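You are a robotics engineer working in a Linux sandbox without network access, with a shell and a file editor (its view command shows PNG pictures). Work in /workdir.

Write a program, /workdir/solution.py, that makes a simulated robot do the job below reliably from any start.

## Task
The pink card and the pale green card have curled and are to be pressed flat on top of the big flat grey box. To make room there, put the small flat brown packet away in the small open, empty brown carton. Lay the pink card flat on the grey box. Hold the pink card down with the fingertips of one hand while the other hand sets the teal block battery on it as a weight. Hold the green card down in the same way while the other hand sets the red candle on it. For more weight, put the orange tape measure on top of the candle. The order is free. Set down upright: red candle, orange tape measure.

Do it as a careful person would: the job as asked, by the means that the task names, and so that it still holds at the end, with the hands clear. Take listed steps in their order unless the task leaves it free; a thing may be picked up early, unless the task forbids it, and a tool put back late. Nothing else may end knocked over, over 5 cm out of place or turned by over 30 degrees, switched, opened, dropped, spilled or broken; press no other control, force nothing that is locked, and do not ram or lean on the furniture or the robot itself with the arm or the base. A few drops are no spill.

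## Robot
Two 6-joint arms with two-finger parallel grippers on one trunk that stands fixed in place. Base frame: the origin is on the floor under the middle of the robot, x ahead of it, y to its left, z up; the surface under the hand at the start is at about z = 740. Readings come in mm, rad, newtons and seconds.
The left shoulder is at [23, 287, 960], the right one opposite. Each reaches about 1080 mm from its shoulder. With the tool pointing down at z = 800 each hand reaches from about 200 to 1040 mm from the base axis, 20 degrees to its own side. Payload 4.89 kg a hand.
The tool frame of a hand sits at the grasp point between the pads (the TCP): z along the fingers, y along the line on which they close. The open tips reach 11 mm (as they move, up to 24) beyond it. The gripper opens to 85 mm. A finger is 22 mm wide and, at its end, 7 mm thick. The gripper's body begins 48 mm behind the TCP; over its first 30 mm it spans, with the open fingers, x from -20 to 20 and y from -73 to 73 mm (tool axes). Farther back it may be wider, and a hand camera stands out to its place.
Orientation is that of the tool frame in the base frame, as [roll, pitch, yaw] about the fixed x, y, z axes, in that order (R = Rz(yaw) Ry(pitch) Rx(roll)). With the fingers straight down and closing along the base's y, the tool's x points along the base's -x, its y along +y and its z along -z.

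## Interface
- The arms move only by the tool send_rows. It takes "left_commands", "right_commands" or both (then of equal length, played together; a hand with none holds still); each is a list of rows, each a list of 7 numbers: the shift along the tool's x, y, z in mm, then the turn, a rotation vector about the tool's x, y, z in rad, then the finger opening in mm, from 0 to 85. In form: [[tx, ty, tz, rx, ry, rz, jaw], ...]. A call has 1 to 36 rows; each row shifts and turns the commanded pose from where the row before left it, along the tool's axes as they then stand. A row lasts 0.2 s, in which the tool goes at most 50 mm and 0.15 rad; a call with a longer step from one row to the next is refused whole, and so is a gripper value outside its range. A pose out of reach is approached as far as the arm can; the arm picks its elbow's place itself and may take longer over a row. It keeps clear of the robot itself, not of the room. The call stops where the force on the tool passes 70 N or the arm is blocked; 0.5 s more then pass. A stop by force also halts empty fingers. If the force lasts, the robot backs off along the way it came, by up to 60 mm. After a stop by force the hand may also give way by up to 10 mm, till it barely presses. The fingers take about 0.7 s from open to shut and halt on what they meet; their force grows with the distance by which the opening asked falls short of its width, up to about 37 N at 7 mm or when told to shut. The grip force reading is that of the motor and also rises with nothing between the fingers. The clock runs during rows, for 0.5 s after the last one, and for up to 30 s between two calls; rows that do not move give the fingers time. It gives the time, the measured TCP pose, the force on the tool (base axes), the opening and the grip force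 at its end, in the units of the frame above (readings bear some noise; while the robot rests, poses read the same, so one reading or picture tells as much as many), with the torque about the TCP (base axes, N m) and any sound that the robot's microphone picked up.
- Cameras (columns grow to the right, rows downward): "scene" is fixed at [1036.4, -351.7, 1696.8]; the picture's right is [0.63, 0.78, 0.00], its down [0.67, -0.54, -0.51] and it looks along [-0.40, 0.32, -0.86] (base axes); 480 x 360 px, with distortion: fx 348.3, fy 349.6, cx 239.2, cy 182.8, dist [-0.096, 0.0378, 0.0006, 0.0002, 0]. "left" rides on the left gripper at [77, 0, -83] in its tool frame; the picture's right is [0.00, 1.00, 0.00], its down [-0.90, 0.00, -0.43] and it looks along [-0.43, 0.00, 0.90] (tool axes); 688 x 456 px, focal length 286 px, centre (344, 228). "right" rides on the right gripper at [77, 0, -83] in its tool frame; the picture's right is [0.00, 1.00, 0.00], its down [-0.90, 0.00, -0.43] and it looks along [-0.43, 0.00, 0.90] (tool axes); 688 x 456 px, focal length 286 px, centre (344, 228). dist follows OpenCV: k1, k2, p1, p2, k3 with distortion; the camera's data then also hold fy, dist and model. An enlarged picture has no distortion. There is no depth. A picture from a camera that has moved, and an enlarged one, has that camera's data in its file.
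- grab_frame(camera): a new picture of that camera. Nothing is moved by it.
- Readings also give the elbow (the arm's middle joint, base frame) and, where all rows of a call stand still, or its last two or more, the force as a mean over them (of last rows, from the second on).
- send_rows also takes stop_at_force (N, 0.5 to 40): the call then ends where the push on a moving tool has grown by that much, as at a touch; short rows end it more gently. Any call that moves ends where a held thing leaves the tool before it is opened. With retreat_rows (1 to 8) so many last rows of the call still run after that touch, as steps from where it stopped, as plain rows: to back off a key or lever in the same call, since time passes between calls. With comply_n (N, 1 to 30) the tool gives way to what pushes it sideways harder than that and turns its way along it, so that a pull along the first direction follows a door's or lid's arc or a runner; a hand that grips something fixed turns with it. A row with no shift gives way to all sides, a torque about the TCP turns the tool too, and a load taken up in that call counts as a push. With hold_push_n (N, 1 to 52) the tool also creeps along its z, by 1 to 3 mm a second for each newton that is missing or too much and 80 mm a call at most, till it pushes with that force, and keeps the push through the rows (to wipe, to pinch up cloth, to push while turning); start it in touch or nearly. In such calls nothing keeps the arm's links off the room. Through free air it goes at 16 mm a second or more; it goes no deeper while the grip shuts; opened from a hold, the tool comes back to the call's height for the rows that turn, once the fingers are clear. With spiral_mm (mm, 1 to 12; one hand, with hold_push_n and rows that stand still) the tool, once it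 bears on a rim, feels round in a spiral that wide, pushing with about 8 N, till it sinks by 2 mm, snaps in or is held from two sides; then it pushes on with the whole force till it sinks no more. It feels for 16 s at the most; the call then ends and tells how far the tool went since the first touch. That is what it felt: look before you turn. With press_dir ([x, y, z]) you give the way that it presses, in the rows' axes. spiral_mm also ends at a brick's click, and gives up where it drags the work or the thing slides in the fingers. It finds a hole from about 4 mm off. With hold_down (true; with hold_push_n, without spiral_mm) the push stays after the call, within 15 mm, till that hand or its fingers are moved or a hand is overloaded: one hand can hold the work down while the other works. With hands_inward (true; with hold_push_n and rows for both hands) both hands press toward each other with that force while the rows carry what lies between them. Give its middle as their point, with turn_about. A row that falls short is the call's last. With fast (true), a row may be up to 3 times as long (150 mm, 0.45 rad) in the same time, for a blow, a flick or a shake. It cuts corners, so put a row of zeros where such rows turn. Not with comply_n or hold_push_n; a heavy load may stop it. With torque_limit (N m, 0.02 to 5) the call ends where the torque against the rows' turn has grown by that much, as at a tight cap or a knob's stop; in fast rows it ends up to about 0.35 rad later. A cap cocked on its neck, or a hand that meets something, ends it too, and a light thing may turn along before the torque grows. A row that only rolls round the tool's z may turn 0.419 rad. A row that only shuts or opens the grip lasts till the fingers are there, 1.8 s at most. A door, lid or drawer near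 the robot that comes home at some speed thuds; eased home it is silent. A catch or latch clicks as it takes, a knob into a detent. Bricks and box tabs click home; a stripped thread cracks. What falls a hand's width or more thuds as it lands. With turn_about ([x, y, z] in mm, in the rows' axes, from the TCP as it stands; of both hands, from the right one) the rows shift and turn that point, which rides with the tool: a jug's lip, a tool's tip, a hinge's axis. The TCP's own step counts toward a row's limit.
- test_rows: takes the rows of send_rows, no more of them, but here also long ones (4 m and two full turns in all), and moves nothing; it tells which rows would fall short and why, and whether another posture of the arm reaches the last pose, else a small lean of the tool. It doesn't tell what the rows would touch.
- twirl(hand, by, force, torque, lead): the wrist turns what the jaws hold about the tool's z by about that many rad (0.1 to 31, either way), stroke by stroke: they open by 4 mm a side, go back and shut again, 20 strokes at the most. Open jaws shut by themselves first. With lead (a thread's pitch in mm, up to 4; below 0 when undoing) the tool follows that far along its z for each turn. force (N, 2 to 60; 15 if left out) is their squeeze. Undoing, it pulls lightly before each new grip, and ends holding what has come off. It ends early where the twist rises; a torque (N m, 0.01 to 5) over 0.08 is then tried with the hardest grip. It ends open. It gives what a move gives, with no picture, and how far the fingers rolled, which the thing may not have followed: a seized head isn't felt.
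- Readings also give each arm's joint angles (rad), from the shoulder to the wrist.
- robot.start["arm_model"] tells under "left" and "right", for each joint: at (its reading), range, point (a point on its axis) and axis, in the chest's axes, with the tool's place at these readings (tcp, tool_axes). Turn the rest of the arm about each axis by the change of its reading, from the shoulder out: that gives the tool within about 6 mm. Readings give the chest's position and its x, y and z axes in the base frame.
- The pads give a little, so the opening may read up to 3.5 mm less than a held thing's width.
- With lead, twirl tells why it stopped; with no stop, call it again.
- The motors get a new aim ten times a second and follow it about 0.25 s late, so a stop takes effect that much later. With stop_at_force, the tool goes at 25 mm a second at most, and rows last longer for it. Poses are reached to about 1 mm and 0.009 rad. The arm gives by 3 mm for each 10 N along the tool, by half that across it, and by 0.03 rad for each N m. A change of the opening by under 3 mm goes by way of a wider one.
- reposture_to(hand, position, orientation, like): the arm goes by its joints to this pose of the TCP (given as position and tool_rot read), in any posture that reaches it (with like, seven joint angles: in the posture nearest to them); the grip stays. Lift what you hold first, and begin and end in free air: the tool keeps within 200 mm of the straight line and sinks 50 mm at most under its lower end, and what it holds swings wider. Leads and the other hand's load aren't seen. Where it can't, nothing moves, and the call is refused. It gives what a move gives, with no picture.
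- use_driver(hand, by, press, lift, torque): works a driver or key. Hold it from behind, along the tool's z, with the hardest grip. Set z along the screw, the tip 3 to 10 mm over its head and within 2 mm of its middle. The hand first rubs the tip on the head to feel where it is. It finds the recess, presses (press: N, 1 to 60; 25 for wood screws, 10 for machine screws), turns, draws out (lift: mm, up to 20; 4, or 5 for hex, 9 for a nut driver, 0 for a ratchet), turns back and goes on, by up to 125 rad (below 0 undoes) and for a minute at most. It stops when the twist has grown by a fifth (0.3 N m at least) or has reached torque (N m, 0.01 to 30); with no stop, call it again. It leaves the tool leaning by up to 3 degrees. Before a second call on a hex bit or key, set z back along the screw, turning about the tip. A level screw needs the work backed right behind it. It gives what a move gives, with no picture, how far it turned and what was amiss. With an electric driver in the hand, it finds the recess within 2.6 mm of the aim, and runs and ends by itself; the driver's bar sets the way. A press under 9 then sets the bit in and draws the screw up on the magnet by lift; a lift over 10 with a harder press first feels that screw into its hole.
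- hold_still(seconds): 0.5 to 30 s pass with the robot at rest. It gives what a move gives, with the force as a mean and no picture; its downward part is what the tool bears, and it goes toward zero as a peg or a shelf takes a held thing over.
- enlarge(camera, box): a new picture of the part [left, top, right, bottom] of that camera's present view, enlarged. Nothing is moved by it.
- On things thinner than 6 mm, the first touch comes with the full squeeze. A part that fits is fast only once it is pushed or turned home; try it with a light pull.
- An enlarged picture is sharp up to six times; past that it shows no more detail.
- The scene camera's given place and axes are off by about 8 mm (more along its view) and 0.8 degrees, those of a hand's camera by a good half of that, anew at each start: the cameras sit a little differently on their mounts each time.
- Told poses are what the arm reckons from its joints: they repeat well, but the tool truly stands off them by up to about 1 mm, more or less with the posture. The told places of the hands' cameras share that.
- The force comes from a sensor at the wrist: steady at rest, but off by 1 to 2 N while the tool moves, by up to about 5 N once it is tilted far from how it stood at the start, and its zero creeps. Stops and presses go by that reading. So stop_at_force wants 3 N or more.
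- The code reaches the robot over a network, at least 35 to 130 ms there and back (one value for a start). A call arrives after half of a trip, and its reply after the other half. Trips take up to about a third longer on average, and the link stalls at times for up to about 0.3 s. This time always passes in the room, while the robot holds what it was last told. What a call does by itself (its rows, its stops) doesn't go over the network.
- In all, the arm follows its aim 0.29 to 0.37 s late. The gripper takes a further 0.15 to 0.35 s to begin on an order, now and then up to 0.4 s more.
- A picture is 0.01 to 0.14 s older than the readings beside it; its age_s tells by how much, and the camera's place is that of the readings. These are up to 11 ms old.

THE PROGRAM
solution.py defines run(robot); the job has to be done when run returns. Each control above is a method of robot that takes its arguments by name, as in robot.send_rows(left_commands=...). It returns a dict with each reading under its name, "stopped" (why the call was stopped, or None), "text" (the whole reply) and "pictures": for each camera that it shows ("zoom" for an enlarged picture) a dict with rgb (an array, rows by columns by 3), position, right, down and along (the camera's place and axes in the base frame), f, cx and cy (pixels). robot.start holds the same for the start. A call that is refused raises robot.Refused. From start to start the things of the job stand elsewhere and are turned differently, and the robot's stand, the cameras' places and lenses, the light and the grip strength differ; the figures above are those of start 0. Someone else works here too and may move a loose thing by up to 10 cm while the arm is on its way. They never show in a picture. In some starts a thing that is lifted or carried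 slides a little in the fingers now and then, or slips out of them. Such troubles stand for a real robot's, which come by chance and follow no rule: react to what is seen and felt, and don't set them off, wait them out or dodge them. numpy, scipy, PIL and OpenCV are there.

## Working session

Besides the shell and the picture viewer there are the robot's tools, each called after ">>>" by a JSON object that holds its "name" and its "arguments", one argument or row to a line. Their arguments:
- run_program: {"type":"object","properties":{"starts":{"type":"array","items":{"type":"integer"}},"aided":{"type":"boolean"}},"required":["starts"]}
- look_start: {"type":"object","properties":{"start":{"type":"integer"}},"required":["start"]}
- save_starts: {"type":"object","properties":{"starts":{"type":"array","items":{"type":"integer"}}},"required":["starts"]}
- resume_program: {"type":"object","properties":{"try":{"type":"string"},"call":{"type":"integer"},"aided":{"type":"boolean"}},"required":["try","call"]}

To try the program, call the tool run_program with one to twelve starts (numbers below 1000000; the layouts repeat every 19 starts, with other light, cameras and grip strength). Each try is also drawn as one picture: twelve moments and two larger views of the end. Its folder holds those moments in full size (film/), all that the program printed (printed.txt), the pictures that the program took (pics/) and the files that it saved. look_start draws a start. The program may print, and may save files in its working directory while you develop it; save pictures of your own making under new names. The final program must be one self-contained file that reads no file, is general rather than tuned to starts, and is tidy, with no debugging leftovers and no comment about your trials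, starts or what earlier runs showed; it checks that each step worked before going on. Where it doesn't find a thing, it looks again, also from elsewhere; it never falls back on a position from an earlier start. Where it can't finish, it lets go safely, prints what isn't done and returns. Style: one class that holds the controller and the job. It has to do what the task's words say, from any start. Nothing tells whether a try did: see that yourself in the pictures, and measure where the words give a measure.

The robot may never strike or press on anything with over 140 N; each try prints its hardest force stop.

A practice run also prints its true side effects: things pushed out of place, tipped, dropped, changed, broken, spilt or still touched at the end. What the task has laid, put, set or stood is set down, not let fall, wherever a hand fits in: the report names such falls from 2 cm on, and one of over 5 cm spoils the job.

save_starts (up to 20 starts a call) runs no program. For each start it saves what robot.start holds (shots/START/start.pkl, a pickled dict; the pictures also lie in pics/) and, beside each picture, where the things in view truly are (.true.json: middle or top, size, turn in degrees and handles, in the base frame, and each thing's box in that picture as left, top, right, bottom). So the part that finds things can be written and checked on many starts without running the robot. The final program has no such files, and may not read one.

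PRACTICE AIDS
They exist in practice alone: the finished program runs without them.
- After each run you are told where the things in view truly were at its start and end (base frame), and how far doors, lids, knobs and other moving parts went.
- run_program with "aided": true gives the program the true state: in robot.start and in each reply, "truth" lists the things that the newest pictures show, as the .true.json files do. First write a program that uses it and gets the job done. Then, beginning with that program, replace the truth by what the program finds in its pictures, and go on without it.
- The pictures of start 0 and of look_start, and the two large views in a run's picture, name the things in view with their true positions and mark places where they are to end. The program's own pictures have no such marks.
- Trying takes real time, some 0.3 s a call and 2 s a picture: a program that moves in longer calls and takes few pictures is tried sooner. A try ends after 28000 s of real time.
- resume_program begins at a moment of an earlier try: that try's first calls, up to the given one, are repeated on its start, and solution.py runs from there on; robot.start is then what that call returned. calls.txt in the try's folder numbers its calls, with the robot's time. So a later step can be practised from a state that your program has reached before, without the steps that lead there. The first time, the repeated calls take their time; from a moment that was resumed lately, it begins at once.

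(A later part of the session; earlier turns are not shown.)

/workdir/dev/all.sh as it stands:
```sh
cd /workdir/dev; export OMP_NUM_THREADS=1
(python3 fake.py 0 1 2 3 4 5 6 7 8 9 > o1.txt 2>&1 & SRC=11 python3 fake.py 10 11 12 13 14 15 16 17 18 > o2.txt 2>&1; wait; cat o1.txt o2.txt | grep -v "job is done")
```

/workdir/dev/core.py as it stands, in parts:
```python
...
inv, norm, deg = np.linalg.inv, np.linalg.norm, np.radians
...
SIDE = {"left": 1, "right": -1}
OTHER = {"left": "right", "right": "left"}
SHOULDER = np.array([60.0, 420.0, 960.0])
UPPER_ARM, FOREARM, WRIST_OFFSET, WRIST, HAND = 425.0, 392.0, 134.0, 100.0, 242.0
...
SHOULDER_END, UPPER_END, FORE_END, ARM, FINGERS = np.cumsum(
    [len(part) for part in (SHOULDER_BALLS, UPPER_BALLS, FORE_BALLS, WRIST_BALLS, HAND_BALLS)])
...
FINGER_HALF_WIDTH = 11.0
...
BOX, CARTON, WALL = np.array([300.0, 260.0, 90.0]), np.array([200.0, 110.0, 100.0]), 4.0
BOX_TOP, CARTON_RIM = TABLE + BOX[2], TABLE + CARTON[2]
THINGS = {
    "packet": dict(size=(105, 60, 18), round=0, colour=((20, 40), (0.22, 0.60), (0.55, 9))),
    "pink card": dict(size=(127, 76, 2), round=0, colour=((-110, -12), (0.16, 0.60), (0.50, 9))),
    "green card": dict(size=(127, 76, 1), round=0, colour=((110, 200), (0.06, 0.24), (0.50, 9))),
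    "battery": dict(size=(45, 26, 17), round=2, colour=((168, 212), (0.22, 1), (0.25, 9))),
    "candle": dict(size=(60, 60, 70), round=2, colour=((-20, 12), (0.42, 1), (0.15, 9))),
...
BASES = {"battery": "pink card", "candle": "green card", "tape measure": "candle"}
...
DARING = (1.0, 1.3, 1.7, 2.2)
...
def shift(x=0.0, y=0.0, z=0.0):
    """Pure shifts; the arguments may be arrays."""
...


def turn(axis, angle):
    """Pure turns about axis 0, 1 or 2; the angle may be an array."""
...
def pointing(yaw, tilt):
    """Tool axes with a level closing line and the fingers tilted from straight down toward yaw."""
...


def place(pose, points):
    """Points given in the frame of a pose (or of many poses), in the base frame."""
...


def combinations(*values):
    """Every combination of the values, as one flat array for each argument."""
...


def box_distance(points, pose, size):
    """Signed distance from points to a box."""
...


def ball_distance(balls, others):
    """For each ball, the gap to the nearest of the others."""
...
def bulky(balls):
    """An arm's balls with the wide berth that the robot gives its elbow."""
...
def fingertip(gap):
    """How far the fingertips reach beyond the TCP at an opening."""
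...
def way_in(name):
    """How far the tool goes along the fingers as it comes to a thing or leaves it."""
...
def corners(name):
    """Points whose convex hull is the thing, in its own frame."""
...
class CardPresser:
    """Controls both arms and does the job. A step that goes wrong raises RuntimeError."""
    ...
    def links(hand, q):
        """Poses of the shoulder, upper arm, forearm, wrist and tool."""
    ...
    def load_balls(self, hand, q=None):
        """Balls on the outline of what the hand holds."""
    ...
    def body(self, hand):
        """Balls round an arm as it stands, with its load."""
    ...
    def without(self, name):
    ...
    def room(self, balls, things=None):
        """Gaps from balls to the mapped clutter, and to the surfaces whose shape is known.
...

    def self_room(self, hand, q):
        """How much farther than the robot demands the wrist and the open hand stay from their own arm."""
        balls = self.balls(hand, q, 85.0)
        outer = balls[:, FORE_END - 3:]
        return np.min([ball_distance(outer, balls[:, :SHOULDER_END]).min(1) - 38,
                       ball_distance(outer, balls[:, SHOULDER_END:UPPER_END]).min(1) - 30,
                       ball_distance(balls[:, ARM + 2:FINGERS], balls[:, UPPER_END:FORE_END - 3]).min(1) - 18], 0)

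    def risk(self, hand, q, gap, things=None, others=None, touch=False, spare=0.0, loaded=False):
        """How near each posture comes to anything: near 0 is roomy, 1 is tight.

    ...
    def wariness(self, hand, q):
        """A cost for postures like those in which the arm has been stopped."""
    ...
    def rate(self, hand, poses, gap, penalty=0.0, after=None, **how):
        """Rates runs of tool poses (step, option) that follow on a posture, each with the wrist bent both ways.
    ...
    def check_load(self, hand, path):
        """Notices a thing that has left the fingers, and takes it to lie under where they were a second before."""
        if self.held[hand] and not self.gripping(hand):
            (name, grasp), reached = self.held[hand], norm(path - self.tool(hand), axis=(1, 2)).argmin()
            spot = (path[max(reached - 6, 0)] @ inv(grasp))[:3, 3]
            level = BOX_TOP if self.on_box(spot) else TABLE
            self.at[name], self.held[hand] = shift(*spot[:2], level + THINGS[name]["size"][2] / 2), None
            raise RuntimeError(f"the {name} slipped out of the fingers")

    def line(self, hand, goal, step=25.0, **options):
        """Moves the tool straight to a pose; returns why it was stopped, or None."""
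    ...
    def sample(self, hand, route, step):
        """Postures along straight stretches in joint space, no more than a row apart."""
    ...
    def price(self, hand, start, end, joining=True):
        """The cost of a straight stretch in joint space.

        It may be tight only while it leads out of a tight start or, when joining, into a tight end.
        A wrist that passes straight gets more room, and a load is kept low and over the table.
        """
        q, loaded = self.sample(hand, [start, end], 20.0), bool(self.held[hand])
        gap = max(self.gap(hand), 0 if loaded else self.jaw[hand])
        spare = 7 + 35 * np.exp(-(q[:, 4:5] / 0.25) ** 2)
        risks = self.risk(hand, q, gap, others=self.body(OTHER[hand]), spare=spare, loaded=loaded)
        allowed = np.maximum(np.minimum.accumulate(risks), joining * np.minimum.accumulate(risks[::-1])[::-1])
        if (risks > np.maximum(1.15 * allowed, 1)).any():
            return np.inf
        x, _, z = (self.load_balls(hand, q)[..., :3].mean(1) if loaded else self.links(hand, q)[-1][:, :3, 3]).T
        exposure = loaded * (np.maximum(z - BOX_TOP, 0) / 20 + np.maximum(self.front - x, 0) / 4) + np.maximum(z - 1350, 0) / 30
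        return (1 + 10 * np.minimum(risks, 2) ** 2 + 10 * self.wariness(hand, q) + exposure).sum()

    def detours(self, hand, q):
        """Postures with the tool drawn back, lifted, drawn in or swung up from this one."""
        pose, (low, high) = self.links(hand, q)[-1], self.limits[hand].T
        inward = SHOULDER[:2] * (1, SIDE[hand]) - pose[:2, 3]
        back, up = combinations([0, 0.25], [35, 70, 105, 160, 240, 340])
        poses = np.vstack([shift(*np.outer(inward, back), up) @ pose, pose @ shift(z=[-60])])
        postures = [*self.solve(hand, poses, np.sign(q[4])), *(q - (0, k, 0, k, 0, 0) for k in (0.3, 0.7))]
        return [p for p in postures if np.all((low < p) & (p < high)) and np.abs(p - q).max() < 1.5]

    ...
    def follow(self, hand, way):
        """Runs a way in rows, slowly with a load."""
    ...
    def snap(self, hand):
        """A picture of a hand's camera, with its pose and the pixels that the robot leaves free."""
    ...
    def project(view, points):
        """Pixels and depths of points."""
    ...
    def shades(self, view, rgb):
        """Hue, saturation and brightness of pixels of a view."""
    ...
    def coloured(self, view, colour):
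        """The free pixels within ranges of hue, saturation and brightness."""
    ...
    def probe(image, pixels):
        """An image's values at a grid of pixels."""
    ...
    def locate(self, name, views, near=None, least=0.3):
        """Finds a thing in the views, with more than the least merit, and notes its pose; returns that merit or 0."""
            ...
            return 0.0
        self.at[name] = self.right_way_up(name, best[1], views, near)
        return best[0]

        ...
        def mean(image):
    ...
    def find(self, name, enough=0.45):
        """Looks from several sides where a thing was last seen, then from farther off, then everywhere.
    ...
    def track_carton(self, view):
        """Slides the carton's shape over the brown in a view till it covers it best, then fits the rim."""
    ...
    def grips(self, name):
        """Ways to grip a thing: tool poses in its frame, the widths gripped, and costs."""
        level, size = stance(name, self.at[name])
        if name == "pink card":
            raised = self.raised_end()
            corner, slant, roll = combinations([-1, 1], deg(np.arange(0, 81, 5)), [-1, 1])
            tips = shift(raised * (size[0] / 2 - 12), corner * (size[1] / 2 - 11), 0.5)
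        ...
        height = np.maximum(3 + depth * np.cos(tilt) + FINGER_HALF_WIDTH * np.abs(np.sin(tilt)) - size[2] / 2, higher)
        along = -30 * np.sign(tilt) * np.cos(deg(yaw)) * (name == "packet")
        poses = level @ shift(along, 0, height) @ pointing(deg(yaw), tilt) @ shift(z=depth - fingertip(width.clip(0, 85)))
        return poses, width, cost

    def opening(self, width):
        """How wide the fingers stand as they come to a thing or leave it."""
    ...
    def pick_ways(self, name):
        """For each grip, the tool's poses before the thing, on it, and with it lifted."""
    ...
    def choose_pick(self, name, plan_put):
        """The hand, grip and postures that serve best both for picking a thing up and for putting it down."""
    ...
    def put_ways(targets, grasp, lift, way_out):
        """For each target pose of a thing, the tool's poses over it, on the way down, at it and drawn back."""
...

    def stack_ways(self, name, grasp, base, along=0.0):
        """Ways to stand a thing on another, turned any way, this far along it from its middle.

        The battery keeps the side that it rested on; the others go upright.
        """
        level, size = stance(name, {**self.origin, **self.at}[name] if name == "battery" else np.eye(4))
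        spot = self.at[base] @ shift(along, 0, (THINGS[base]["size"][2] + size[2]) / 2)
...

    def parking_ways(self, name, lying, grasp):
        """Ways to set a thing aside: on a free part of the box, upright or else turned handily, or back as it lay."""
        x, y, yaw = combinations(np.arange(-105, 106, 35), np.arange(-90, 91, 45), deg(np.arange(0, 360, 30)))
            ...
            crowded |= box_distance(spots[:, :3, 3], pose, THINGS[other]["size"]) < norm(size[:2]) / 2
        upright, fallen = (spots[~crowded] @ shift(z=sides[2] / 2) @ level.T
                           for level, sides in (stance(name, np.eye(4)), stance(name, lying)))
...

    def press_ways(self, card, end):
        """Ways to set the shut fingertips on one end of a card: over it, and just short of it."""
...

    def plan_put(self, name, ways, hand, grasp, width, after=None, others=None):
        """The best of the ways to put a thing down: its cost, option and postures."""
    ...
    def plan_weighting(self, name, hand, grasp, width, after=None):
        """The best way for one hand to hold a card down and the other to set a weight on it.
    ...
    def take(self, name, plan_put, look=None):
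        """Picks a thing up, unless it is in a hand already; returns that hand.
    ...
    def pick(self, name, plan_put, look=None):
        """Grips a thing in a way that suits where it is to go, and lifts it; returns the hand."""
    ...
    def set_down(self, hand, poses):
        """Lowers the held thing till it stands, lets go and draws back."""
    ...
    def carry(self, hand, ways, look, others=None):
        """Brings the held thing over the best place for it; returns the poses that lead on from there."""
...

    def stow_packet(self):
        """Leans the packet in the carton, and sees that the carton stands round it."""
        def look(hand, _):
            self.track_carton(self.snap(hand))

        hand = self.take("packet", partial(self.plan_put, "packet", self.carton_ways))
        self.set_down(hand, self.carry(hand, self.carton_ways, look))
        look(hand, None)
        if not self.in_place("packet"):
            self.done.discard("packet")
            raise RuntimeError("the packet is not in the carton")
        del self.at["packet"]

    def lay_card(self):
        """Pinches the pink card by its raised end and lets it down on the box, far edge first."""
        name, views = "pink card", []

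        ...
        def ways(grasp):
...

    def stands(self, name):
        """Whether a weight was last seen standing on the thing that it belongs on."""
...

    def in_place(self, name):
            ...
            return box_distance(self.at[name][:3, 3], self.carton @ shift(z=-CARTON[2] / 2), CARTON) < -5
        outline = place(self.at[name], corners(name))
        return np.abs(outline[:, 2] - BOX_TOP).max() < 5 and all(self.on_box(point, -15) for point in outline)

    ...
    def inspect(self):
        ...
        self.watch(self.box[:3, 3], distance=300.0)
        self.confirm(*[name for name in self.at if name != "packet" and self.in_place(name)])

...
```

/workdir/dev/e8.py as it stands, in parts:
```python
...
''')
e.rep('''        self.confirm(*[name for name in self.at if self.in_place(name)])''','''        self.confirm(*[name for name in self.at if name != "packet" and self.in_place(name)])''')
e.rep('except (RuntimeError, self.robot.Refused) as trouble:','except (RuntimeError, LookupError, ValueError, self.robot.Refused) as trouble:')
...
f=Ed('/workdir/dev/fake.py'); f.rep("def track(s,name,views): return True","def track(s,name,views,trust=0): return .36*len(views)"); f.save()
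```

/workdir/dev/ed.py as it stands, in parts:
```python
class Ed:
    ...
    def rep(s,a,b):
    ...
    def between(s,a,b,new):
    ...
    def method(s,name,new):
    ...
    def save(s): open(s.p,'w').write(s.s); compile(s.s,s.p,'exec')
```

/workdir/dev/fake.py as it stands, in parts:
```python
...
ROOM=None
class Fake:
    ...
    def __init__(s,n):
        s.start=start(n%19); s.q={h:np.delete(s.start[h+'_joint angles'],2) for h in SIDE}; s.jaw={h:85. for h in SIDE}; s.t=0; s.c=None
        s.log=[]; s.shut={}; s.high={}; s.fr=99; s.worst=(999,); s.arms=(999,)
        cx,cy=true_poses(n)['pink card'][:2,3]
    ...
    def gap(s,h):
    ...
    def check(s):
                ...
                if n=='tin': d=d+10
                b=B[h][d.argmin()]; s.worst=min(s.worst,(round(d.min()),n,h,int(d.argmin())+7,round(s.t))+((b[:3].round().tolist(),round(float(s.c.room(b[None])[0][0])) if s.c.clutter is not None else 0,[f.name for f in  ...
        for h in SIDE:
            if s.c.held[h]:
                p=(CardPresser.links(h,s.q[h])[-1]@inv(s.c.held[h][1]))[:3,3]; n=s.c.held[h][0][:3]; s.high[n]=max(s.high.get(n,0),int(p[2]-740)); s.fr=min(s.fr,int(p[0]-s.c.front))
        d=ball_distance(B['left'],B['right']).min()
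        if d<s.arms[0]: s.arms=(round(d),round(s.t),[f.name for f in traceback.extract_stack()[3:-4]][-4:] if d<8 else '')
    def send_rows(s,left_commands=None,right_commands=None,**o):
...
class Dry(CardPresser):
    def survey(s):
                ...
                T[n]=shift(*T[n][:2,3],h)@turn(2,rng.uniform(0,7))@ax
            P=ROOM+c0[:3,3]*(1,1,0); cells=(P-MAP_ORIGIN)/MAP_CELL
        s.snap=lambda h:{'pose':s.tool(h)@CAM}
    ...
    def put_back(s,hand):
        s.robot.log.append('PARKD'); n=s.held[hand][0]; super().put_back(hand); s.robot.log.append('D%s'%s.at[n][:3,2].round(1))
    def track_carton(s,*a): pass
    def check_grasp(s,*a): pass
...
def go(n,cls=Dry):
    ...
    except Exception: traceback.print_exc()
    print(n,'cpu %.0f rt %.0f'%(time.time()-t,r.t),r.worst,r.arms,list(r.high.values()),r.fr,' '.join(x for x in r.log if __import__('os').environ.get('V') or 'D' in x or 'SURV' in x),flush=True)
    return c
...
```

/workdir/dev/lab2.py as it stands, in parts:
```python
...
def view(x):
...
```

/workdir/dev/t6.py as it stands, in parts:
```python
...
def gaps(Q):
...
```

```bash
cd /workdir/dev; cp core.py core_v4.py; cat > p1.py <<'EOF'
from ed import Ed
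e=Ed()
e.method('self_room','''
    def self_room(self, hand, q):
        """How much farther than the robot demands the wrist and the open hand stay from their own arm and shoulder."""
        balls = self.balls(hand, q, 85.0)
        outer = balls[:, FORE_END - 3:]
        return np.min([ball_distance(outer, balls[:, :SHOULDER_END]).min(1) - 38,
                       ball_distance(outer, balls[:, SHOULDER_END:UPPER_END]).min(1) - 30,
                       ball_distance(balls[:, ARM + 2:FINGERS], balls[:, UPPER_END:FORE_END - 3]).min(1) - 18,
                       norm(balls[:, ARM, :2] - SHOULDER[:2] * (1, SIDE[hand]), axis=1) - WRIST_OFFSET - 35], 0)
''')
e.rep('''            self.at[name], self.held[hand] = shift(*spot[:2], level + THINGS[name]["size"][2] / 2), None
''','''            self.at[name], self.held[hand] = shift(*spot[:2], level + THINGS[name]["size"][2] / 2), None
            if name == "packet" and self.in_carton(margin=30.0):
                self.done.add(name)
''')
e.rep('''        """Notices a thing that has left the fingers, and takes it to lie under where they were a second before."""
''','''        """Notices a thing that has left the fingers, and takes it to lie under where they were a second before.

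        A packet lost over the carton counts as being in it unless it turns up elsewhere.
        """
''')
e.between('''        x, _, z = (self.load_balls(hand, q)[..., :3].mean(1) if loaded''','''    def detours''','''        costs = 1 + 10 * np.minimum(risks, 2) ** 2 + 10 * self.wariness(hand, q)
        costs += np.maximum(self.links(hand, q)[-1][:, 2, 3] - 1350, 0) / 30
        if loaded:
            load = self.load_balls(hand, q)
            x, _, z = load[..., :3].mean(1).T
            costs += np.maximum(z - BOX_TOP, 0) / 20 + np.maximum(self.front - x, 0) / 4
            costs += 60 * np.exp(-np.min(self.room(load), (0, 2)) / 15)
        return costs.sum()

''')
e.rep("A wrist that passes straight gets more room, and a load is kept low and over the table.",
      "A wrist that passes straight gets more room, and a load is kept over the table, low but well clear of things.")
e.method('right_way_up','''
    def wick(self, view, pose):
        """How plainly a view shows a thin dark line over the top of the candle in this pose."""
        pixel, depth = self.project(view, place(pose, [(0, 0, THINGS["candle"]["size"][2] / 2 + 6)])[0])
        grid = pixel + np.mgrid[-9:10, -9:10].T * 0.7 * view["lens"][0, 0] / max(depth, 30)
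        light = self.probe(view["rgb"], grid).max(2) + np.float32(20)
        return (1 - light / cv2.morphologyEx(light, cv2.MORPH_CLOSE, np.ones((7, 7))))[4:-4, 4:-4].max()

    def lettering(self, view, pose):
        """1 if a view shows white letters on the top of the battery in this pose, -1 if that face is plain, else 0."""
        face = place(pose, np.mgrid[-16:17, -8:9, 8:9].reshape(3, -1).T)
        pixels, sight = self.project(view, face)[0][None], view["pose"][:3, 3] - pose[:3, 3]
        if norm(sight) > 450 or sight @ pose[:3, 2] < 0.4 * norm(sight):
            return 0
        if self.probe(self.coloured(view, THINGS["battery"]["colour"]), pixels).mean() < 0.5:
            return 0
        pale, deep = np.percentile(self.shades(view, self.probe(view["rgb"], pixels))[..., 1], (8, 80))
        return np.sign(0.76 * deep - pale)

    def right_way_up(self, name, pose, views, before):
        """A pose with z toward the thing's top, as told by a wick or lettering, or else the end that fell forward."""
        def evidence(pose):
            forward = pose[:3, 2] @ ((0, 0, 1) if before is None else pose[:3, 3] - place(before, [(0, 0, -200)])[0])
            mark = {"candle": self.wick, "battery": self.lettering}.get(name)
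            return 0.08 * np.sign(forward) + (sum(mark(view, pose) for view in views) if mark else 0)

        if pose[2, 2] > 0.5 and not (name == "battery" and name in self.origin):
            return pose
        return max(pose, pose @ turn(0, np.pi), key=evidence)
''')
e.rep('''        along = -30 * np.sign(tilt) * np.cos(deg(yaw)) * (name == "packet")
        poses = level @ shift(along, 0, height) @ pointing(deg(yaw), tilt) @ shift(z=depth - fingertip(width.clip(0, 85)))
        return poses, width, cost
''','''        beyond = 3 + depth * np.abs(np.sin(tilt)) + FINGER_HALF_WIDTH * np.cos(tilt) - (size[:2].sum() - width) / 2
        back = 30 * (name == "packet") + np.maximum(beyond, 0) * (level[2, 2] < 1)
        tips = level @ turn(2, deg(yaw)) @ shift(-back * np.sign(tilt), 0, height) @ pointing(0, tilt) @ shift(z=depth)
        return tips @ shift(z=-fingertip(width.clip(0, 85))), width, cost
''')
e.rep('''        """Ways to grip a thing: tool poses in its frame, the widths gripped, and costs."""
''','''        """Ways to grip a thing: tool poses in its frame, the widths gripped, and costs.

        On a fallen thing the fingertips stay short of the side that it will be set on.
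        """
''')
e.method('stack_ways','''
    def stack_ways(self, name, grasp, base, along=0.0):
        """Ways to stand a thing on another, turned any way, this far along it from its middle."""
        spot = self.at[base] @ shift(along, 0, (THINGS[base]["size"][2] + THINGS[name]["size"][2]) / 2)
        return self.put_ways(spot @ turn(2, deg(np.arange(0, 360, 15))), grasp, 45.0, way_in(name)), 0.0
''')
e.between('''        upright, fallen = (spots[~crowded]''','''    def press_ways''','''        sideways = [turn(0, k * np.pi / 2) for k in (-1, 1)] if lying[2, 2] < -0.5 else [lying] * (lying[2, 2] < 0.5)
        targets = np.vstack([spots[~crowded] @ shift(z=sides[2] / 2) @ level.T
                             for level, sides in (stance(name, pose) for pose in (np.eye(4), *sideways))])
        penalty = np.where(targets[:, 2, 2] > 0.5, 0, 3 + 2 * targets[:, 0, 2])
        return self.put_ways(np.vstack([targets, [lying]]), grasp, 55.0, way_in(name)), np.r_[penalty, 6]

''')
e.rep("[lying] * (lying[2, 2] < 0.5)","[lying]")
e.rep('''"""Ways to set a thing aside: on a free part of the box, upright or else turned handily, or back as it lay."""''',
      '''"""Ways to set a thing aside: on a free part of the box, upright or handily on its side, or back as it lay."""''')
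e.method('stow_packet','''
    def stow_packet(self):
        """Leans the packet in the carton, and sees that the carton stands round it."""
        def look(hand, _):
            self.track_carton(self.snap(hand))

        if not self.in_carton():
            hand = self.take("packet", partial(self.plan_put, "packet", self.carton_ways))
            self.set_down(hand, self.carry(hand, self.carton_ways, look))
            look(hand, None)
        if not self.in_carton():
            self.done.discard("packet")
            raise RuntimeError("the packet is not in the carton")
        self.done.add("packet")
        del self.at["packet"]
''')
e.between('''    def stands(self''','''        outline = place(self.at[name], corners(name))''','''    def in_carton(self, margin=-5.0):
        """Whether the packet's last known place is within the carton."""
        inside = self.carton @ shift(z=-CARTON[2] / 2)
        return "packet" in self.at and box_distance(self.at["packet"][:3, 3], inside, CARTON) < margin

    def stands(self, name):
        """Whether a weight was last seen standing upright on the thing that it belongs on."""
        base = BASES[name]
        if name not in self.at or base not in self.at:
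            return False
        pose, under = inv(self.at[base]) @ self.at[name], np.array(THINGS[base]["size"]) / 2
        return (pose[2, 2] > 0.95 and abs(place(pose, corners(name))[:, 2].min() - under[2]) < 7
                and (np.abs(pose[:2, 3]) < under[:2] - 14).all())

    def in_place(self, name):
        """Whether a thing was brought to its place in the way asked and was last seen there."""
        if name in BASES:
            return name in self.done and self.stands(name) and self.in_place(BASES[name])
        if name == "packet":
            return name in self.done and name not in self.at
        if name not in self.at:
            return False
''')
e.rep('''if name != "packet" and self.in_place(name)])''','''if self.in_place(name)])''')
e.save()
EOF
python3 p1.py; grep -n "coloured" core.py; python3 - <<'EOF'
import cv2,numpy as np
print(cv2.inRange(np.zeros((2,2,3),np.float32),np.zeros(3),np.ones(3))&np.ones((2,2),np.uint8))
EOF
```

```text
610:    def coloured(self, view, colour):
625:            mask = cv2.morphologyEx(self.coloured(view, THINGS[name]["colour"]), cv2.MORPH_OPEN, np.ones((3, 3)))
774:        if self.probe(self.coloured(view, THINGS["battery"]["colour"]), pixels).mean() < 0.5:
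834:        laid = [self.overhead(view, self.coloured(view, CARTON_INSIDE), xs, ys, CARTON_RIM) for view in views]
1117:        brown = self.coloured(view, CARDBOARD) - 0.5 * view["free"]
[[1 1]
 [1 1]]
```

```bash
cd /workdir/dev; python3 - <<'EOF'
s=open('fake.py').read()
s=s.replace("""            P=ROOM+c0[:3,3]*(1,1,0); cells""","""            if __import__('os').environ['LIE']=='2':
                T['battery']=shift(*T['battery'][:2,3],748.5)@turn(2,rng.uniform(0,7))@turn(0,np.pi); s.done|={'candle','tape measure'}
                T['candle']=T['green card']@shift(z=35.5); T['tape measure']=T['candle']@shift(z=69)
            P=ROOM+c0[:3,3]*(1,1,0); cells""")
s=s.replace("""s.fr=min(s.fr,int(p[0]-s.c.front))""","""s.fr=min(s.fr,int(p[0]-s.c.front))
                if s.following: s.gaps[n]=min(s.gaps.get(n,999),int(np.min(s.c.room(s.c.load_balls(h,s.q[h])))))""")
s=s.replace("s.log=[];","s.log=[]; s.following=0; s.gaps={};")
s=s.replace("""    def track_carton(s,*a): pass""","""    def follow(s,*a):
        s.robot.following=1
        try: super().follow(*a)
        finally: s.robot.following=0
    def track_carton(s,*a): pass""")
s=s.replace("list(r.high.values()),r.fr","list(r.high.values()),list(r.gaps.values()),r.fr")
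open('fake.py','w').write(s)
EOF
LIE=2 bash all.sh | cut -c1-230
```

```text
there is no clear way to do the next step
there is no clear way to do the next step
there is no clear way to do the next step
there is no clear way to do the next step
there is no clear way to do the next step
there is no clear way to do the next step
Not in place: battery
0 cpu 16 rt 276 (46, 'sewing', 'left', 57, 31) (232, 125, '') [63] [48] 19 PARKD D[-0. -0. -1.] PARKD D[-0. -0. -1.] PARKD D[-0. -0. -1.] RESURVEY PARKD D[-0. -0. -1.] PARKD D[-0. -0. -1.] PARKD D[-0. -0. -1.]
there is no clear way to do the next step
there is no clear way to do the next step
there is no clear way to do the next step
there is no clear way to do the next step
there is no clear way to do the next step
there is no clear way to do the next step
Not in place: battery
1 cpu 18 rt 277 (41, 'sewing', 'left', 35, 264) (232, 126, '') [63] [51] 19 PARKD D[-0. -0. -1.] PARKD D[-0. -0. -1.] PARKD D[-0.  0. -1.] RESURVEY PARKD D[-0.  0. -1.] PARKD D[-0.  0. -1.] PARKD D[-0.  0. -1.]
2 cpu 10 rt 128 (39, 'sewing', 'left', 54, 64) (25, 103, '') [312] [20] -93 PARKD D[-1.  0.  0.]
there is no clear way to do the next step
there is no clear way to do the next step
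there is no clear way to do the next step
there is no clear way to do the next step
there is no clear way to do the next step
there is no clear way to do the next step
Not in place: battery
3 cpu 23 rt 277 (31, 'sewing', 'left', 43, 45) (232, 125, '') [63] [51] 19 PARKD D[-0. -0. -1.] PARKD D[-0. -0. -1.] PARKD D[-0. -0. -1.] RESURVEY PARKD D[-0. -0. -1.] PARKD D[-0. -0. -1.] PARKD D[-0. -0. -1.]
4 cpu 12 rt 125 (40, 'sewing', 'left', 40, 34) (26, 106, '') [298] [41] -12 PARKD D[-0.5  0.9 -0. ]
there is no clear way to do the next step
there is no clear way to do the next step
there is no clear way to do the next step
there is no clear way to do the next step
there is no clear way to do the next step
there is no clear way to do the next step
Not in place: battery
5 cpu 16 rt 274 (47, 'sewing', 'left', 36, 122) (232, 125, '') [63] [51] 19 PARKD D[ 0. -0. -1.] PARKD D[ 0. -0. -1.] PARKD D[ 0. -0. -1.] RESURVEY PARKD D[-0. -0. -1.] PARKD D[-0. -0. -1.] PARKD D[-0. -0. -1.]
there is no clear way to do the next step
there is no clear way to do the next step
there is no clear way to do the next step
there is no clear way to do the next step
there is no clear way to do the next step
there is no clear way to do the next step
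Not in place: battery
6 cpu 27 rt 350 (36, 'sewing', 'left', 41, 52) (60, 138, '') [323] [33] 20 PARKD D[-0.9 -0.4  0. ] PARKD D[-1.   0.1  0. ] PARKD D[-1.   0.1  0. ] RESURVEY PARKD D[-1.   0.1  0. ] PARKD D[-1.   0.1  0. ] PARKD D[-1.   0.1 -0. ]
7 cpu 13 rt 127 (45, 'tower', 'right', 19, 107) (14, 101, '') [389] [36] -79 PARKD D[-0.9 -0.3 -0. ]
there is no clear way to do the next step
there is no clear way to do the next step
there is no clear way to do the next step
there is no clear way to do the next step
there is no clear way to do the next step
there is no clear way to do the next step
Not in place: battery
8 cpu 21 rt 243 (24, 'sewing', 'left', 35, 108) (226, 1, '') [63] [46] 19 PARKD D[ 0. -0. -1.] PARKD D[ 0. -0. -1.] PARKD D[ 0. -0. -1.] RESURVEY PARKD D[ 0. -0. -1.] PARKD D[ 0. -0. -1.] PARKD D[ 0. -0. -1.]
9 cpu 11 rt 157 (52, 'sewing', 'left', 19, 82) (9, 124, '') [511] [41] -47 PARKD D[-0.5  0.9 -0. ]
there is no clear way to do the next step
there is no clear way to do the next step
there is no clear way to do the next step
there is no clear way to do the next step
there is no clear way to do the next step
there is no clear way to do the next step
Not in place: battery
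10 cpu 17 rt 241 (22, 'sewing', 'left', 35, 229) (232, 112, '') [63] [43] 19 PARKD D[ 0.  0. -1.] PARKD D[-0. -0. -1.] PARKD D[-0. -0. -1.] RESURVEY PARKD D[-0. -0. -1.] PARKD D[-0. -0. -1.] PARKD D[-0. -0. -1.]
there is no clear way to do the next step
11 cpu 15 rt 217 (45, 'sewing', 'left', 17, 176) (7, 191, ['approach', 'approach', 'travel', 'follow']) [578] [41] -114 PARKD D[ 0.1  1.  -0. ] PARKD D[-1.   0.1  0. ]
12 cpu 15 rt 146 (28, 'sewing', 'left', 48, 132) (28, 126, '') [423] [16] -23 PARKD D[-1.  -0.1 -0. ]
13 cpu 7 rt 146 (30, 'sewing', 'left', 19, 98) (5, 115, ['approach', 'approach', 'travel', 'follow']) [237] [41] 20 PARKD D[-0.4 -0.9  0. ]
14 cpu 8 rt 129 (15, 'sewing', 'left', 16, 87) (19, 110, '') [260] [41] 19 PARKD D[-0.8 -0.6  0. ] R(t30 y39 cu D1.3) L(t30 y-75 D1.3)
there is no clear way to do the next step
there is no clear way to do the next step
there is no clear way to do the next step
there is no clear way to do the next step
there is no clear way to do the next step
there is no clear way to do the next step
Not in place: battery
15 cpu 29 rt 353 (22, 'sewing', 'left', 31, 55) (42, 215, '') [303] [28] 19 PARKD D[-0.9 -0.3 -0. ] PARKD D[-1.   0.2 -0. ] PARKD D[-1.   0.2  0. ] RESURVEY PARKD D[-1.   0.2  0. ] PARKD D[-1.   0.2  0. ] PARKD D[-1.   0.2 -0. ]
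there is no clear way to do the next step
there is no clear way to do the next step
there is no clear way to do the next step
there is no clear way to do the next step
there is no clear way to do the next step
there is no clear way to do the next step
Not in place: battery
16 cpu 16 rt 264 (30, 'sewing', 'left', 43, 30) (232, 120, '') [63] [44] 19 PARKD D[-0.  0. -1.] PARKD D[-0. -0. -1.] PARKD D[-0. -0. -1.] RESURVEY PARKD D[-0.  0. -1.] PARKD D[-0.  0. -1.] PARKD D[-0.  0. -1.]
17 cpu 12 rt 143 (25, 'sewing', 'left', 19, 126) (21, 120, '') [615] [32] -112 PARKD D[-1.  -0.1  0. ]
18 cpu 11 rt 150 (32, 'sewing', 'left', 54, 136) (26, 129, '') [614] [38] -107 PARKD D[-1.  0. -0.]
```

```bash
cd /workdir/dev; bash all.sh | cut -c1-230
```

```text
0 cpu 16 rt 239 (20, 'sewing', 'left', 31, 134) (34, 145, '') [219, 250, 249, 227, 240] [33, 34, 36, 30, 30] 19 
1 cpu 36 rt 254 (19, 'sewing', 'left', 40, 153) (25, 162, '') [188, 315, 174, 323, 240] [22, 34, 41, 29, 32] -49 
2 cpu 13 rt 245 (11, 'sewing', 'left', 31, 147) (32, 155, '') [223, 168, 301, 229, 240] [18, 32, 40, 13, 26] 19 
3 cpu 14 rt 241 (28, 'tin', 'left', 54, 84) (25, 107, '') [218, 201, 180, 222, 248] [28, 44, 41, 12, 15] 20 
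4 cpu 32 rt 235 (23, 'sewing', 'right', 35, 165) (35, 148, '') [188, 335, 180, 230, 240] [23, 34, 39, 43, 34] 7 
5 cpu 31 rt 252 (11, 'tower', 'right', 19, 209) (24, 155, '') [218, 202, 180, 230, 239] [28, 34, 35, 43, 22] 19 R(t7 y97 D1.3)
6 cpu 17 rt 237 (18, 'sewing', 'left', 58, 125) (32, 148, '') [188, 168, 180, 175, 240] [27, 33, 41, 35, 25] -15 
7 cpu 21 rt 228 (30, 'tin', 'left', 54, 83) (32, 148, '') [253, 201, 318, 194, 240] [18, 35, 30, 20, 23] 20 
8 cpu 15 rt 267 (7, 'tower', 'right', 13, 188, [374.0, -81.0, 1071.0], -3, ['approach', 'travel', 'follow', 'follow']) (10, 212, '') [210, 212, 201, 407, 239] [30, 35, 34, 31, 27] -1 L(t52 y97 cu D1.3) R(t50 y-9 cu D1.3) L(t52 y-1
9 cpu 18 rt 264 (25, 'tin', 'right', 51, 91) (33, 162, '') [234, 350, 374, 205, 239] [33, 34, 38, 16, 24] -68 
10 cpu 19 rt 244 (24, 'sewing', 'left', 57, 126) (22, 155, '') [218, 168, 248, 239, 240] [29, 33, 41, 40, 20] 20 
11 cpu 23 rt 311 (2, 'sewing', 'right', 35, 177, [695.0, 384.0, 833.0], 11, ['weight_card', 'take', 'pick', 'line']) (21, 250, '') [220, 201, 303, 214, 294] [17, 34, 30, 43, 33] 19 PARKD D[-0. -0.  1.]
12 cpu 22 rt 255 (8, 'sewing', 'right', 43, 157) (29, 201, '') [188, 168, 304, 249, 240] [25, 33, 41, 8, 18] 19 
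13 cpu 17 rt 268 (30, 'tin', 'left', 51, 89) (15, 198, '') [234, 168, 303, 241, 291] [29, 33, 35, 33, 32] 19 
14 cpu 25 rt 237 (16, 'sewing', 'right', 43, 164) (27, 148, '') [234, 234, 202, 230, 240] [31, 35, 41, 35, 30] -13 
15 cpu 15 rt 229 (30, 'tin', 'left', 54, 78) (32, 139, '') [188, 168, 305, 227, 240] [25, 34, 41, 18, 25] 19 
16 cpu 36 rt 267 (14, 'sewing', 'left', 31, 140) (26, 213, '') [215, 399, 324, 330, 273] [36, 35, 33, 23, 34] 19 R(t30 y87 D1.3)
17 cpu 23 rt 229 (28, 'sewing', 'left', 40, 127) (33, 136, '') [219, 168, 161, 240, 248] [29, 32, 41, 19, 30] 19 
18 cpu 15 rt 227 (28, 'sewing', 'left', 40, 129) (25, 72, '') [188, 168, 304, 229, 240] [26, 34, 41, 32, 31] 19 
```

```bash
cd /workdir/dev; cat > f1.py <<'EOF'
import os; os.environ['LIE']='2'
from fake import *
from st import explain,why
n=int(sys.argv[1]); r=Fake(n); c=Dry(r); c.n=n; c.survey(); name='battery'; c.daring=1.3
print(c.at[name][:3,3], c.box[:3,3])
G,W,P=c.grips(name); ways=c.pick_ways(name)
for hand in ('left',):
  R=c.rate(hand,ways,c.opening(45),np.where(W==45,P,np.inf),things=c.without(name))
  for cost,o,q in R:
    z=ways[1,o][:3,2]; t=np.degrees(np.arccos(-z[2]))
    if t<29: continue
    poses,pen=c.parking_ways(name,c.at[name],G[o]); pen[-1]=np.inf
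    k,oo,qq=c.plan_put(name,lambda g:(poses,pen),hand,G[o],45,q[-1])
    print(hand,'%.1f t%.0f y%.0f'%(cost,t,np.degrees(np.arctan2(z[1],z[0]))),'cu' if ways[1,o][2,0]>0 else '', '%.1f'%k, pen[oo] if oo is not None else '')
EOF
python3 f1.py 0; python3 f1.py 6
```

```text
[450.  314.  748.5] [774. -26. 830.]
left 11.7 t30 y57 cu 6.4 4.9972590695091474
left 12.5 t30 y57 cu 5.8 4.9972590695091474
[414.  420.  748.5] [717.  83. 830.]
left 1.3 t30 y-69 cu 6.3 4.797588092598334
left 1.3 t30 y-69  5.1 1.8816141930585055
left 1.3 t38 y-69 cu 5.7 4.797588092598334
left 1.3 t45 y-69 cu 4.1 1.2024119074016661
left 1.4 t53 y-69 cu 1.8 1.2024119074016661
left 1.4 t38 y-69  2.1 1.0048718994803516
left 1.5 t60 y-69 cu 1.7 1.2024119074016661
left 2.2 t38 y-69  2.5 1.0048718994803516
left 2.2 t45 y-69 cu 4.5 1.2024119074016661
left 2.2 t38 y-69 cu 5.4 4.797588092598334
left 2.3 t53 y-69 cu 2.2 1.2024119074016661
left 2.5 t30 y-69  5.0 3.876742293578155
left 2.5 t30 y-69 cu 5.6 4.797588092598334
left 4.0 t45 y-69  1.4 1.0048718994803516
left 4.8 t45 y-69  1.8 1.0048718994803516
left 6.0 t60 y-69 cu 2.0 1.2024119074016661
left 7.4 t30 y111 cu 6.2 4.797588092598334
```

```bash
cd /workdir/dev; cat > f2.py <<'EOF'
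import os; os.environ['LIE']='2'
from fake import *
from st import explain,why
n=int(sys.argv[1]); r=Fake(n); c=Dry(r); c.n=n; c.survey(); name='battery'; c.daring=1.3
c.put_back(c.pick(name, partial(c.plan_put, name, partial(c.parking_ways, name, c.at[name]))))
print(c.at[name].round(2), c.box[:3,3],{k:v[:3,3] for k,v in c.at.items()})
G,W,P=c.grips(name); ways=c.pick_ways(name); c.daring=1.3
for hand in SIDE:
  R=c.rate(hand,ways,c.opening(45),np.where(W==45,P,np.inf),things=c.without(name))
  for cost,o,q in R:
    z=ways[1,o][:3,2]; t=np.degrees(np.arccos(-z[2]))
    if t<29: continue
    poses,pen=c.parking_ways(name,c.at[name],G[o]); pen[pen>0]=np.inf
    k,oo,qq=c.plan_put(name,lambda g:(poses,pen),hand,G[o],45,q[-1])
    print(hand,'%.1f t%.0f y%.0f'%(cost,t,np.degrees(np.arctan2(z[1],z[0]))),'cu' if ways[1,o][2,0]>0 else '', '%.1f'%k, '%.1f'%c.plan_weighting(name,hand,G[o],45,q[-1])[0])
EOF
python3 f2.py 6; python3 f2.py 15
```

```text
[[ -0.44  -0.    -0.9  674.55]
 [  0.9   -0.    -0.44 121.05]
 [ -0.    -1.     0.   843.  ]
 [  0.     0.     0.     1.  ]] [717.  83. 830.] {'pink card': array([776.4 ,  93.94, 831.  ]), 'green card': array([643. ,  25. , 830.5]), 'candle': array([643.,  25., 866.]), 'tape measure': array([643.,  25., 935.]), 'battery': array([674.55, 121.05, 843.  ])}
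left 0.9 t30 y-154  inf inf
left 1.0 t30 y-154 cu inf inf
left 1.1 t38 y-154  inf inf
left 1.2 t38 y-154 cu inf inf
left 1.5 t45 y-154 cu inf inf
left 3.8 t45 y-154  inf inf
left 3.9 t53 y-154 cu inf inf
[[ -0.34   0.    -0.94 633.76]
 [  0.94  -0.    -0.34  52.28]
 [ -0.    -1.    -0.   843.  ]
 [  0.     0.     0.     1.  ]] [672.  10. 830.] {'pink card': array([723.04,  -5.72, 831.  ]), 'green card': array([593. , -40. , 830.5]), 'candle': array([593., -40., 866.]), 'tape measure': array([593., -40., 935.]), 'battery': array([633.76,  52.28, 843.  ])}
left 0.9 t30 y-160  inf inf
left 1.0 t30 y-160 cu inf inf
left 1.0 t37 y-160  inf inf
left 1.1 t37 y-160 cu inf inf
left 1.3 t45 y-160 cu inf inf
left 2.4 t52 y-160 cu inf inf
left 3.7 t45 y-160  inf inf
```

```bash
cd /workdir/dev; cat > p2.py <<'EOF'
from ed import Ed
e=Ed()
e.method('parking_ways','''
    def parking(self, name):
        """A function that gives, for a grasp, the ways to set a thing aside on a free part of the box.

        It goes upright or else nearer to that, turned handily for the next grip; at need it goes back as it lay.
        """
        lying, others = {**self.origin, **self.at}[name], self.without(name)
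        x, y, yaw = combinations(np.arange(-105, 106, 35), np.arange(-90, 91, 45), deg(np.arange(0, 360, 30)))
        spots, size = self.box @ shift(x, y) @ turn(2, yaw), np.array(THINGS[name]["size"])
        crowded = np.full(len(spots), name not in BASES)
        for other, pose in others.items():
            crowded |= box_distance(spots[:, :3, 3], pose, THINGS[other]["size"]) < norm(size[:2]) / 2
        stances = [np.eye(4), lying, turn(0, np.pi / 2), turn(0, -np.pi / 2)][:1 + (lying[2, 2] < 0.5) + 2 * (lying[2, 2] < -0.5)]
        targets = np.vstack([spots[~crowded] @ shift(z=sides[2] / 2) @ level.T
                             for level, sides in (stance(name, pose) for pose in stances)])
        top = targets[:, 2, 2].round()
        side = np.where(top, targets[:, :2, 1].T, targets[:, :2, 2].T)
        grips = shift(*targets[:, :3, 3].T + [[0], [0], [20]]) @ pointing(np.arctan2(*-side[::-1]), deg(52))
        regrip = np.where(top < 1, 8.0, 0.0)
        for hand, roll in product(SIDE, (0, np.pi)):
            ways = np.array([grips @ shift(z=-way_in(name)), grips]) @ turn(2, roll)
            for cost, option, _ in self.rate(hand, ways, 70.0, np.where(top < 1, 0, np.inf), things=others):
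                regrip[option] = min(regrip[option], cost)
        penalty = np.r_[5 * (1 - top) + regrip, np.inf if name in self.at else 25]
        return lambda grasp: (self.put_ways(np.vstack([targets, [lying]]), grasp, 55.0, way_in(name)), penalty)
''')
e.between('''        self.daring = DARING[1]
        if name in BASES and not''','''        return self.pick(name, plan_put, look)''','''        for _ in range(3 if name in BASES else 0):
            self.daring = DARING[1]
            if self.choose_pick(name, plan_put):
                break
            self.put_back(self.pick(name, partial(self.plan_put, name, self.parking(name))))
            self.find(name)
            if self.at[name][2, 2] > 0.5:
                break
''')
e.rep("        ways = partial(self.parking_ways, name, self.origin[name])\n","        ways = self.parking(name)\n")
e.save()
EOF
python3 p2.py; LIE=2 bash all.sh | cut -c1-230 | uniq -c
```

```text
      1 0 cpu 12 rt 183 (23, 'sewing', 'left', 40, 39) (11, 160, '') [399] [22] 19 PARKD D[ 0. -0. -1.] PARKD D[-0.8  0.5 -0. ]
      1 1 cpu 19 rt 159 (12, 'sewing', 'left', 40, 39) (40, 138, '') [223] [41] 19 PARKD D[ 0.  0. -1.] PARKD D[-0.5  0.8 -0. ]
      1 2 cpu 11 rt 136 (38, 'sewing', 'left', 19, 110) (20, 114, '') [344] [32] -16 PARKD D[ 1.  0. -0.]
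      1 3 cpu 13 rt 128 (41, 'sewing', 'left', 19, 109) (26, 106, '') [349] [22] -13 PARKD D[ 1.  -0.1 -0. ]
      1 4 cpu 11 rt 127 (27, 'sewing', 'left', 27, 47) (26, 107, '') [228] [41] -10 PARKD D[ 0.5 -0.9 -0. ]
      1 5 cpu 10 rt 169 (10, 'sewing', 'left', 40, 39) (29, 146, '') [380] [30] -7 PARKD D[ 0.  0. -1.] PARKD D[ 0.5 -0.9 -0. ]
      2 there is no clear way to do the next step
      1 6 cpu 21 rt 195 (56, 'sewing', 'left', 26, 46) (32, 176, '') [259] [40] 1 PARKD D[ 1.  -0.1 -0. ] PARKD D[-0.  0.  1.]
      1 7 cpu 13 rt 131 (46, 'sewing', 'left', 40, 32) (15, 107, '') [330] [41] 19 PARKD D[ 0.8 -0.6 -0. ]
      1 8 cpu 12 rt 158 (43, 'sewing', 'left', 40, 40) (34, 138, '') [227] [41] 19 PARKD D[-0. -0. -1.] PARKD D[-0.2  1.   0. ]
      1 9 cpu 16 rt 157 (52, 'sewing', 'left', 19, 82) (9, 124, '') [511] [41] -47 PARKD D[-0.5  0.9 -0. ]
      1 10 cpu 20 rt 157 (29, 'sewing', 'left', 40, 38) (12, 137, '') [244] [27] 20 PARKD D[-0. -0. -1.] PARKD D[ 0.2 -1.  -0. ] L(t52 y-68 D1.3)
      6 there is no clear way to do the next step
      1 Not in place: battery
      1 11 cpu 72 rt 714 (31, 'sewing', 'left', 27, 39) (55, 607, '') [188] [44] 19 PARKD D[ 0. -0. -1.] PARKD D[-0.  0. -1.] PARKD D[ 0.  0. -1.] PARKD D[-0.  0. -1.] PARKD D[ 0.  0. -1.] PARKD D[-0.  0. -1.] PARKD D[-0.  0. -1.] PARKD D
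      1 12 cpu 13 rt 163 (54, 'monitor', 'right', 24, 137) (31, 130, '') [385] [23] 19 PARKD D[1.  0.1 0. ]
      1 13 cpu 10 rt 151 (30, 'sewing', 'left', 19, 103) (4, 120, ['approach', 'approach', 'travel', 'follow']) [262] [41] 19 PARKD D[ 0.1 -1.   0. ]
      1 14 cpu 8 rt 130 (37, 'monitor', 'right', 24, 113) (20, 111, '') [261] [35] -3 PARKD D[-0.4 -0.9  0. ]
      1 15 cpu 11 rt 129 (52, 'sewing', 'left', 19, 61) (17, 106, '') [265] [25] -2 PARKD D[ 0.8 -0.6 -0. ]
      1 16 cpu 15 rt 151 (30, 'sewing', 'left', 43, 30) (33, 130, '') [223] [34] 19 PARKD D[-0.  0. -1.] PARKD D[ 0.5 -0.9 -0. ]
      1 17 cpu 18 rt 146 (45, 'sewing', 'left', 48, 35) (39, 127, '') [220] [34] 19 PARKD D[1.  0.1 0. ]
      1 18 cpu 12 rt 142 (18, 'sewing', 'left', 31, 55) (29, 114, '') [209] [18] 19 PARKD D[ 1. -0. -0.]
```

```bash
cd /workdir/dev; python3 - <<'EOF'
from ed import Ed
e=Ed()
e.rep("np.r_[5 * (1 - top) + regrip, np.inf if name in self.at else 25]","np.r_[10 * (1 - top) + regrip, np.inf if name in self.at else 40]")
e.save()
s=open('fake.py').read()
s=s.replace("[f.name for f in traceback.extract_stack()[3:-4]][-4:] if d<8 else '')","([f.name for f in traceback.extract_stack()[3:-4]][-7:],int(ball_distance(B['left'],B['right']).argmin())+7-ARM,int(ball_distance(B['right'],B['left']).argmin())+7-ARM,s.gap('left'),s.gap('right')) if d<8 else '')")
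open('fake.py','w').write(s)
EOF
(V=1 SRC=11 LIE=2 python3 fake.py 11 | cut -c1-600 & V=1 SRC=11 LIE=2 python3 fake.py 13 | cut -c1-600; wait) | uniq -c
```

```text
      1 The job is done.
      1 13 cpu 12 rt 151 (30, 'sewing', 'left', 19, 103) (4, 120, (['work_on', 'weight_card', 'carry', 'approach', 'approach', 'travel', 'follow'], np.int64(8), np.int64(27), 2.3, np.float64(44.5))) [262] [41] 19 L(t60 y-49 cu) PARKD L(t30 y-84) D[ 0.1 -1.   0. ] R(t22 y96) L(t30 y-19) R(t68 y41 F cu)
      1 The job is done.
      1 11 cpu 24 rt 217 (18, 'sewing', 'left', 31, 54) (27, 199, '') [342] [41] 19 L(t38 y-38 F) PARKD L(t52 y-4 F cu) D[ 1.  -0.1  0. ] L(t15 y176 cu) PARKD L(t75 y26 F) D[-0.  0.  1.] L(t15 y116 cu) R(t40 y59) L(t15 y84 cu)
```

```bash
cd /workdir/dev; cat > f3.py <<'EOF'
import os; os.environ['LIE']='2'; os.environ['SRC']='11'
from fake import *
class D2(Dry):
    def follow(s,hand,way):
        if s.held[hand] and hand=='right':
            q=s.sample(hand,way,20.); o=s.body('left')
            print(len(way),'risk',s.risk(hand,q,s.gap(hand),others=o,spare=7,loaded=True).round(1))
            print('gap',ball_distance(bulky(s.balls(hand,q)),o).min(1).round())
        super().follow(hand,way)
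go(13,D2)
EOF
python3 f3.py | cut -c1-400
```

```text
4 risk [ 0.   0.   0.   0.   0.   0.   0.   0.   0.   0.   0.   0.   0.   0.   0.   0.   0.   0.   0.   0.   0.   0.   0.   0.   0.   0.   0.   0.   0.   0.   0.   0.   0.   0.   0.   0.   0.1  0.1  0.1
  0.1  0.1  0.2  0.2  0.2  0.2  0.2  0.2  0.2  0.2  0.2  0.2  0.2  0.3  0.4  0.4  0.4  0.8  1.8  3.7  7.3 10.2  9.4 11.1 11.2 11.4 11.2 11.1]
gap [123. 122. 121. 121. 121. 121. 122. 122. 123. 124. 124. 125. 122. 117. 111. 107. 102.  98.  94.  91.  88.  86.  85.  85.  84.  81.  79.  78.  77.  74.  73.  71.  70.  68.  66.  64.  62.  60.  59.
  56.  54.  52.  51.  50.  50.  51.  51.  50.  50.  51.  51.  46.  43.  41.  41.  43.  33.  24.  16.   9.   5.   4.   4.   5.   5.   5.   6.]
The job is done.
13 cpu 11 rt 151 (30, 'sewing', 'left', 19, 103) (4, 120, (['weight_card', 'carry', 'approach', 'approach', 'travel', 'follow', 'follow'], np.int64(8), np.int64(27), 2.3, np.float64(44.5))) [262] [41] 19 PARKD D[ 0.1 -1.   0. ]
```

```bash
cd /workdir/dev; python3 - <<'EOF'
s=open('fake.py').read()
s=s.replace("""                if s.following:""","""                s.lg[n]=min(s.lg.get(n,999),int(np.min(box_distance(B[OTHER[h]][:,:3],CardPresser.links(h,s.q[h])[-1]@inv(s.c.held[h][1]),np.array(THINGS[s.c.held[h][0]]['size'])*((.9,.9,1) if n=='can' else 1))-B[OTHER[h]][:,3])))
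                if s.following:""")
s=s.replace("s.gaps={};","s.gaps={}; s.lg={};").replace("list(r.high.values()),list(r.gaps.values()),r.fr","list(r.lg.values())[2:],list(r.gaps.values()),r.fr")
s=s.replace("s.worst=min(s.worst,(round(d.min()),n,h,int(d.argmin())+7,round(s.t))+((b[:3].round().tolist(),round(float(s.c.room(b[None])[0][0])) if s.c.clutter is not None else 0,[f.name for f in traceback.extract_stack()[3:-3]][-4:]) if d.min()<8 else ()))","s.worst=min(s.worst,(round(d.min()),n[:3],h[0],int(d.argmin())+7))")
open('fake.py','w').write(s)
EOF
bash all.sh | cut -c1-200
```

```text
0 cpu 16 rt 239 (20, 'sew', 'l', 31) (34, 145, '') [20, 14, 163] [33, 34, 36, 30, 30] 19 
1 cpu 35 rt 254 (19, 'sew', 'l', 40) (25, 162, '') [18, 17, 163] [22, 34, 41, 29, 32] -49 
2 cpu 14 rt 245 (11, 'sew', 'l', 31) (32, 155, '') [18, 7, 166] [18, 32, 40, 13, 26] 19 
3 cpu 13 rt 241 (28, 'tin', 'l', 54) (25, 107, '') [19, 7, 35] [28, 44, 41, 12, 15] 20 
4 cpu 30 rt 235 (23, 'sew', 'r', 35) (35, 148, '') [20, 8, 162] [23, 34, 39, 43, 34] 7 
5 cpu 31 rt 252 (11, 'tow', 'r', 19) (24, 155, '') [13, 11, 124] [28, 34, 35, 43, 22] 19 R(t7 y97 D1.3)
6 cpu 17 rt 237 (18, 'sew', 'l', 58) (32, 148, '') [30, 4, 146] [27, 33, 41, 35, 25] -15 
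7 cpu 21 rt 228 (30, 'tin', 'l', 54) (32, 148, '') [19, 15, 42] [18, 35, 30, 20, 23] 20 
8 cpu 16 rt 267 (7, 'tow', 'r', 13) (10, 212, '') [25, 0, 162] [30, 35, 34, 31, 27] -1 L(t52 y97 cu D1.3) R(t50 y-9 cu D1.3) L(t52 y-114 cu D1.7)
9 cpu 21 rt 264 (25, 'tin', 'r', 51) (33, 162, '') [20, 5, 163] [33, 34, 38, 16, 24] -68 
10 cpu 19 rt 244 (24, 'sew', 'l', 57) (22, 155, '') [16, 13, 163] [29, 33, 41, 40, 20] 20 
11 cpu 23 rt 311 (2, 'sew', 'r', 35) (21, 250, '') [19, 10, 184] [17, 34, 30, 43, 33] 19 PARKD D[-0. -0.  1.]
12 cpu 22 rt 255 (8, 'sew', 'r', 43) (29, 201, '') [19, 14, 122] [25, 33, 41, 8, 18] 19 
13 cpu 17 rt 268 (30, 'tin', 'l', 51) (15, 198, '') [20, 4, 168] [29, 33, 35, 33, 32] 19 
14 cpu 24 rt 237 (16, 'sew', 'r', 43) (27, 148, '') [17, 19, 185] [31, 35, 41, 35, 30] -13 
15 cpu 14 rt 229 (30, 'tin', 'l', 54) (32, 139, '') [19, 12, 163] [25, 34, 41, 18, 25] 19 
16 cpu 35 rt 267 (14, 'sew', 'l', 31) (26, 213, '') [18, 20, 130] [36, 35, 33, 23, 34] 19 R(t30 y87 D1.3)
17 cpu 22 rt 229 (28, 'sew', 'l', 40) (33, 136, '') [23, 13, 130] [29, 32, 41, 19, 30] 19 
18 cpu 18 rt 227 (28, 'sew', 'l', 40) (25, 72, '') [19, 6, 147] [26, 34, 41, 32, 31] 19 
```

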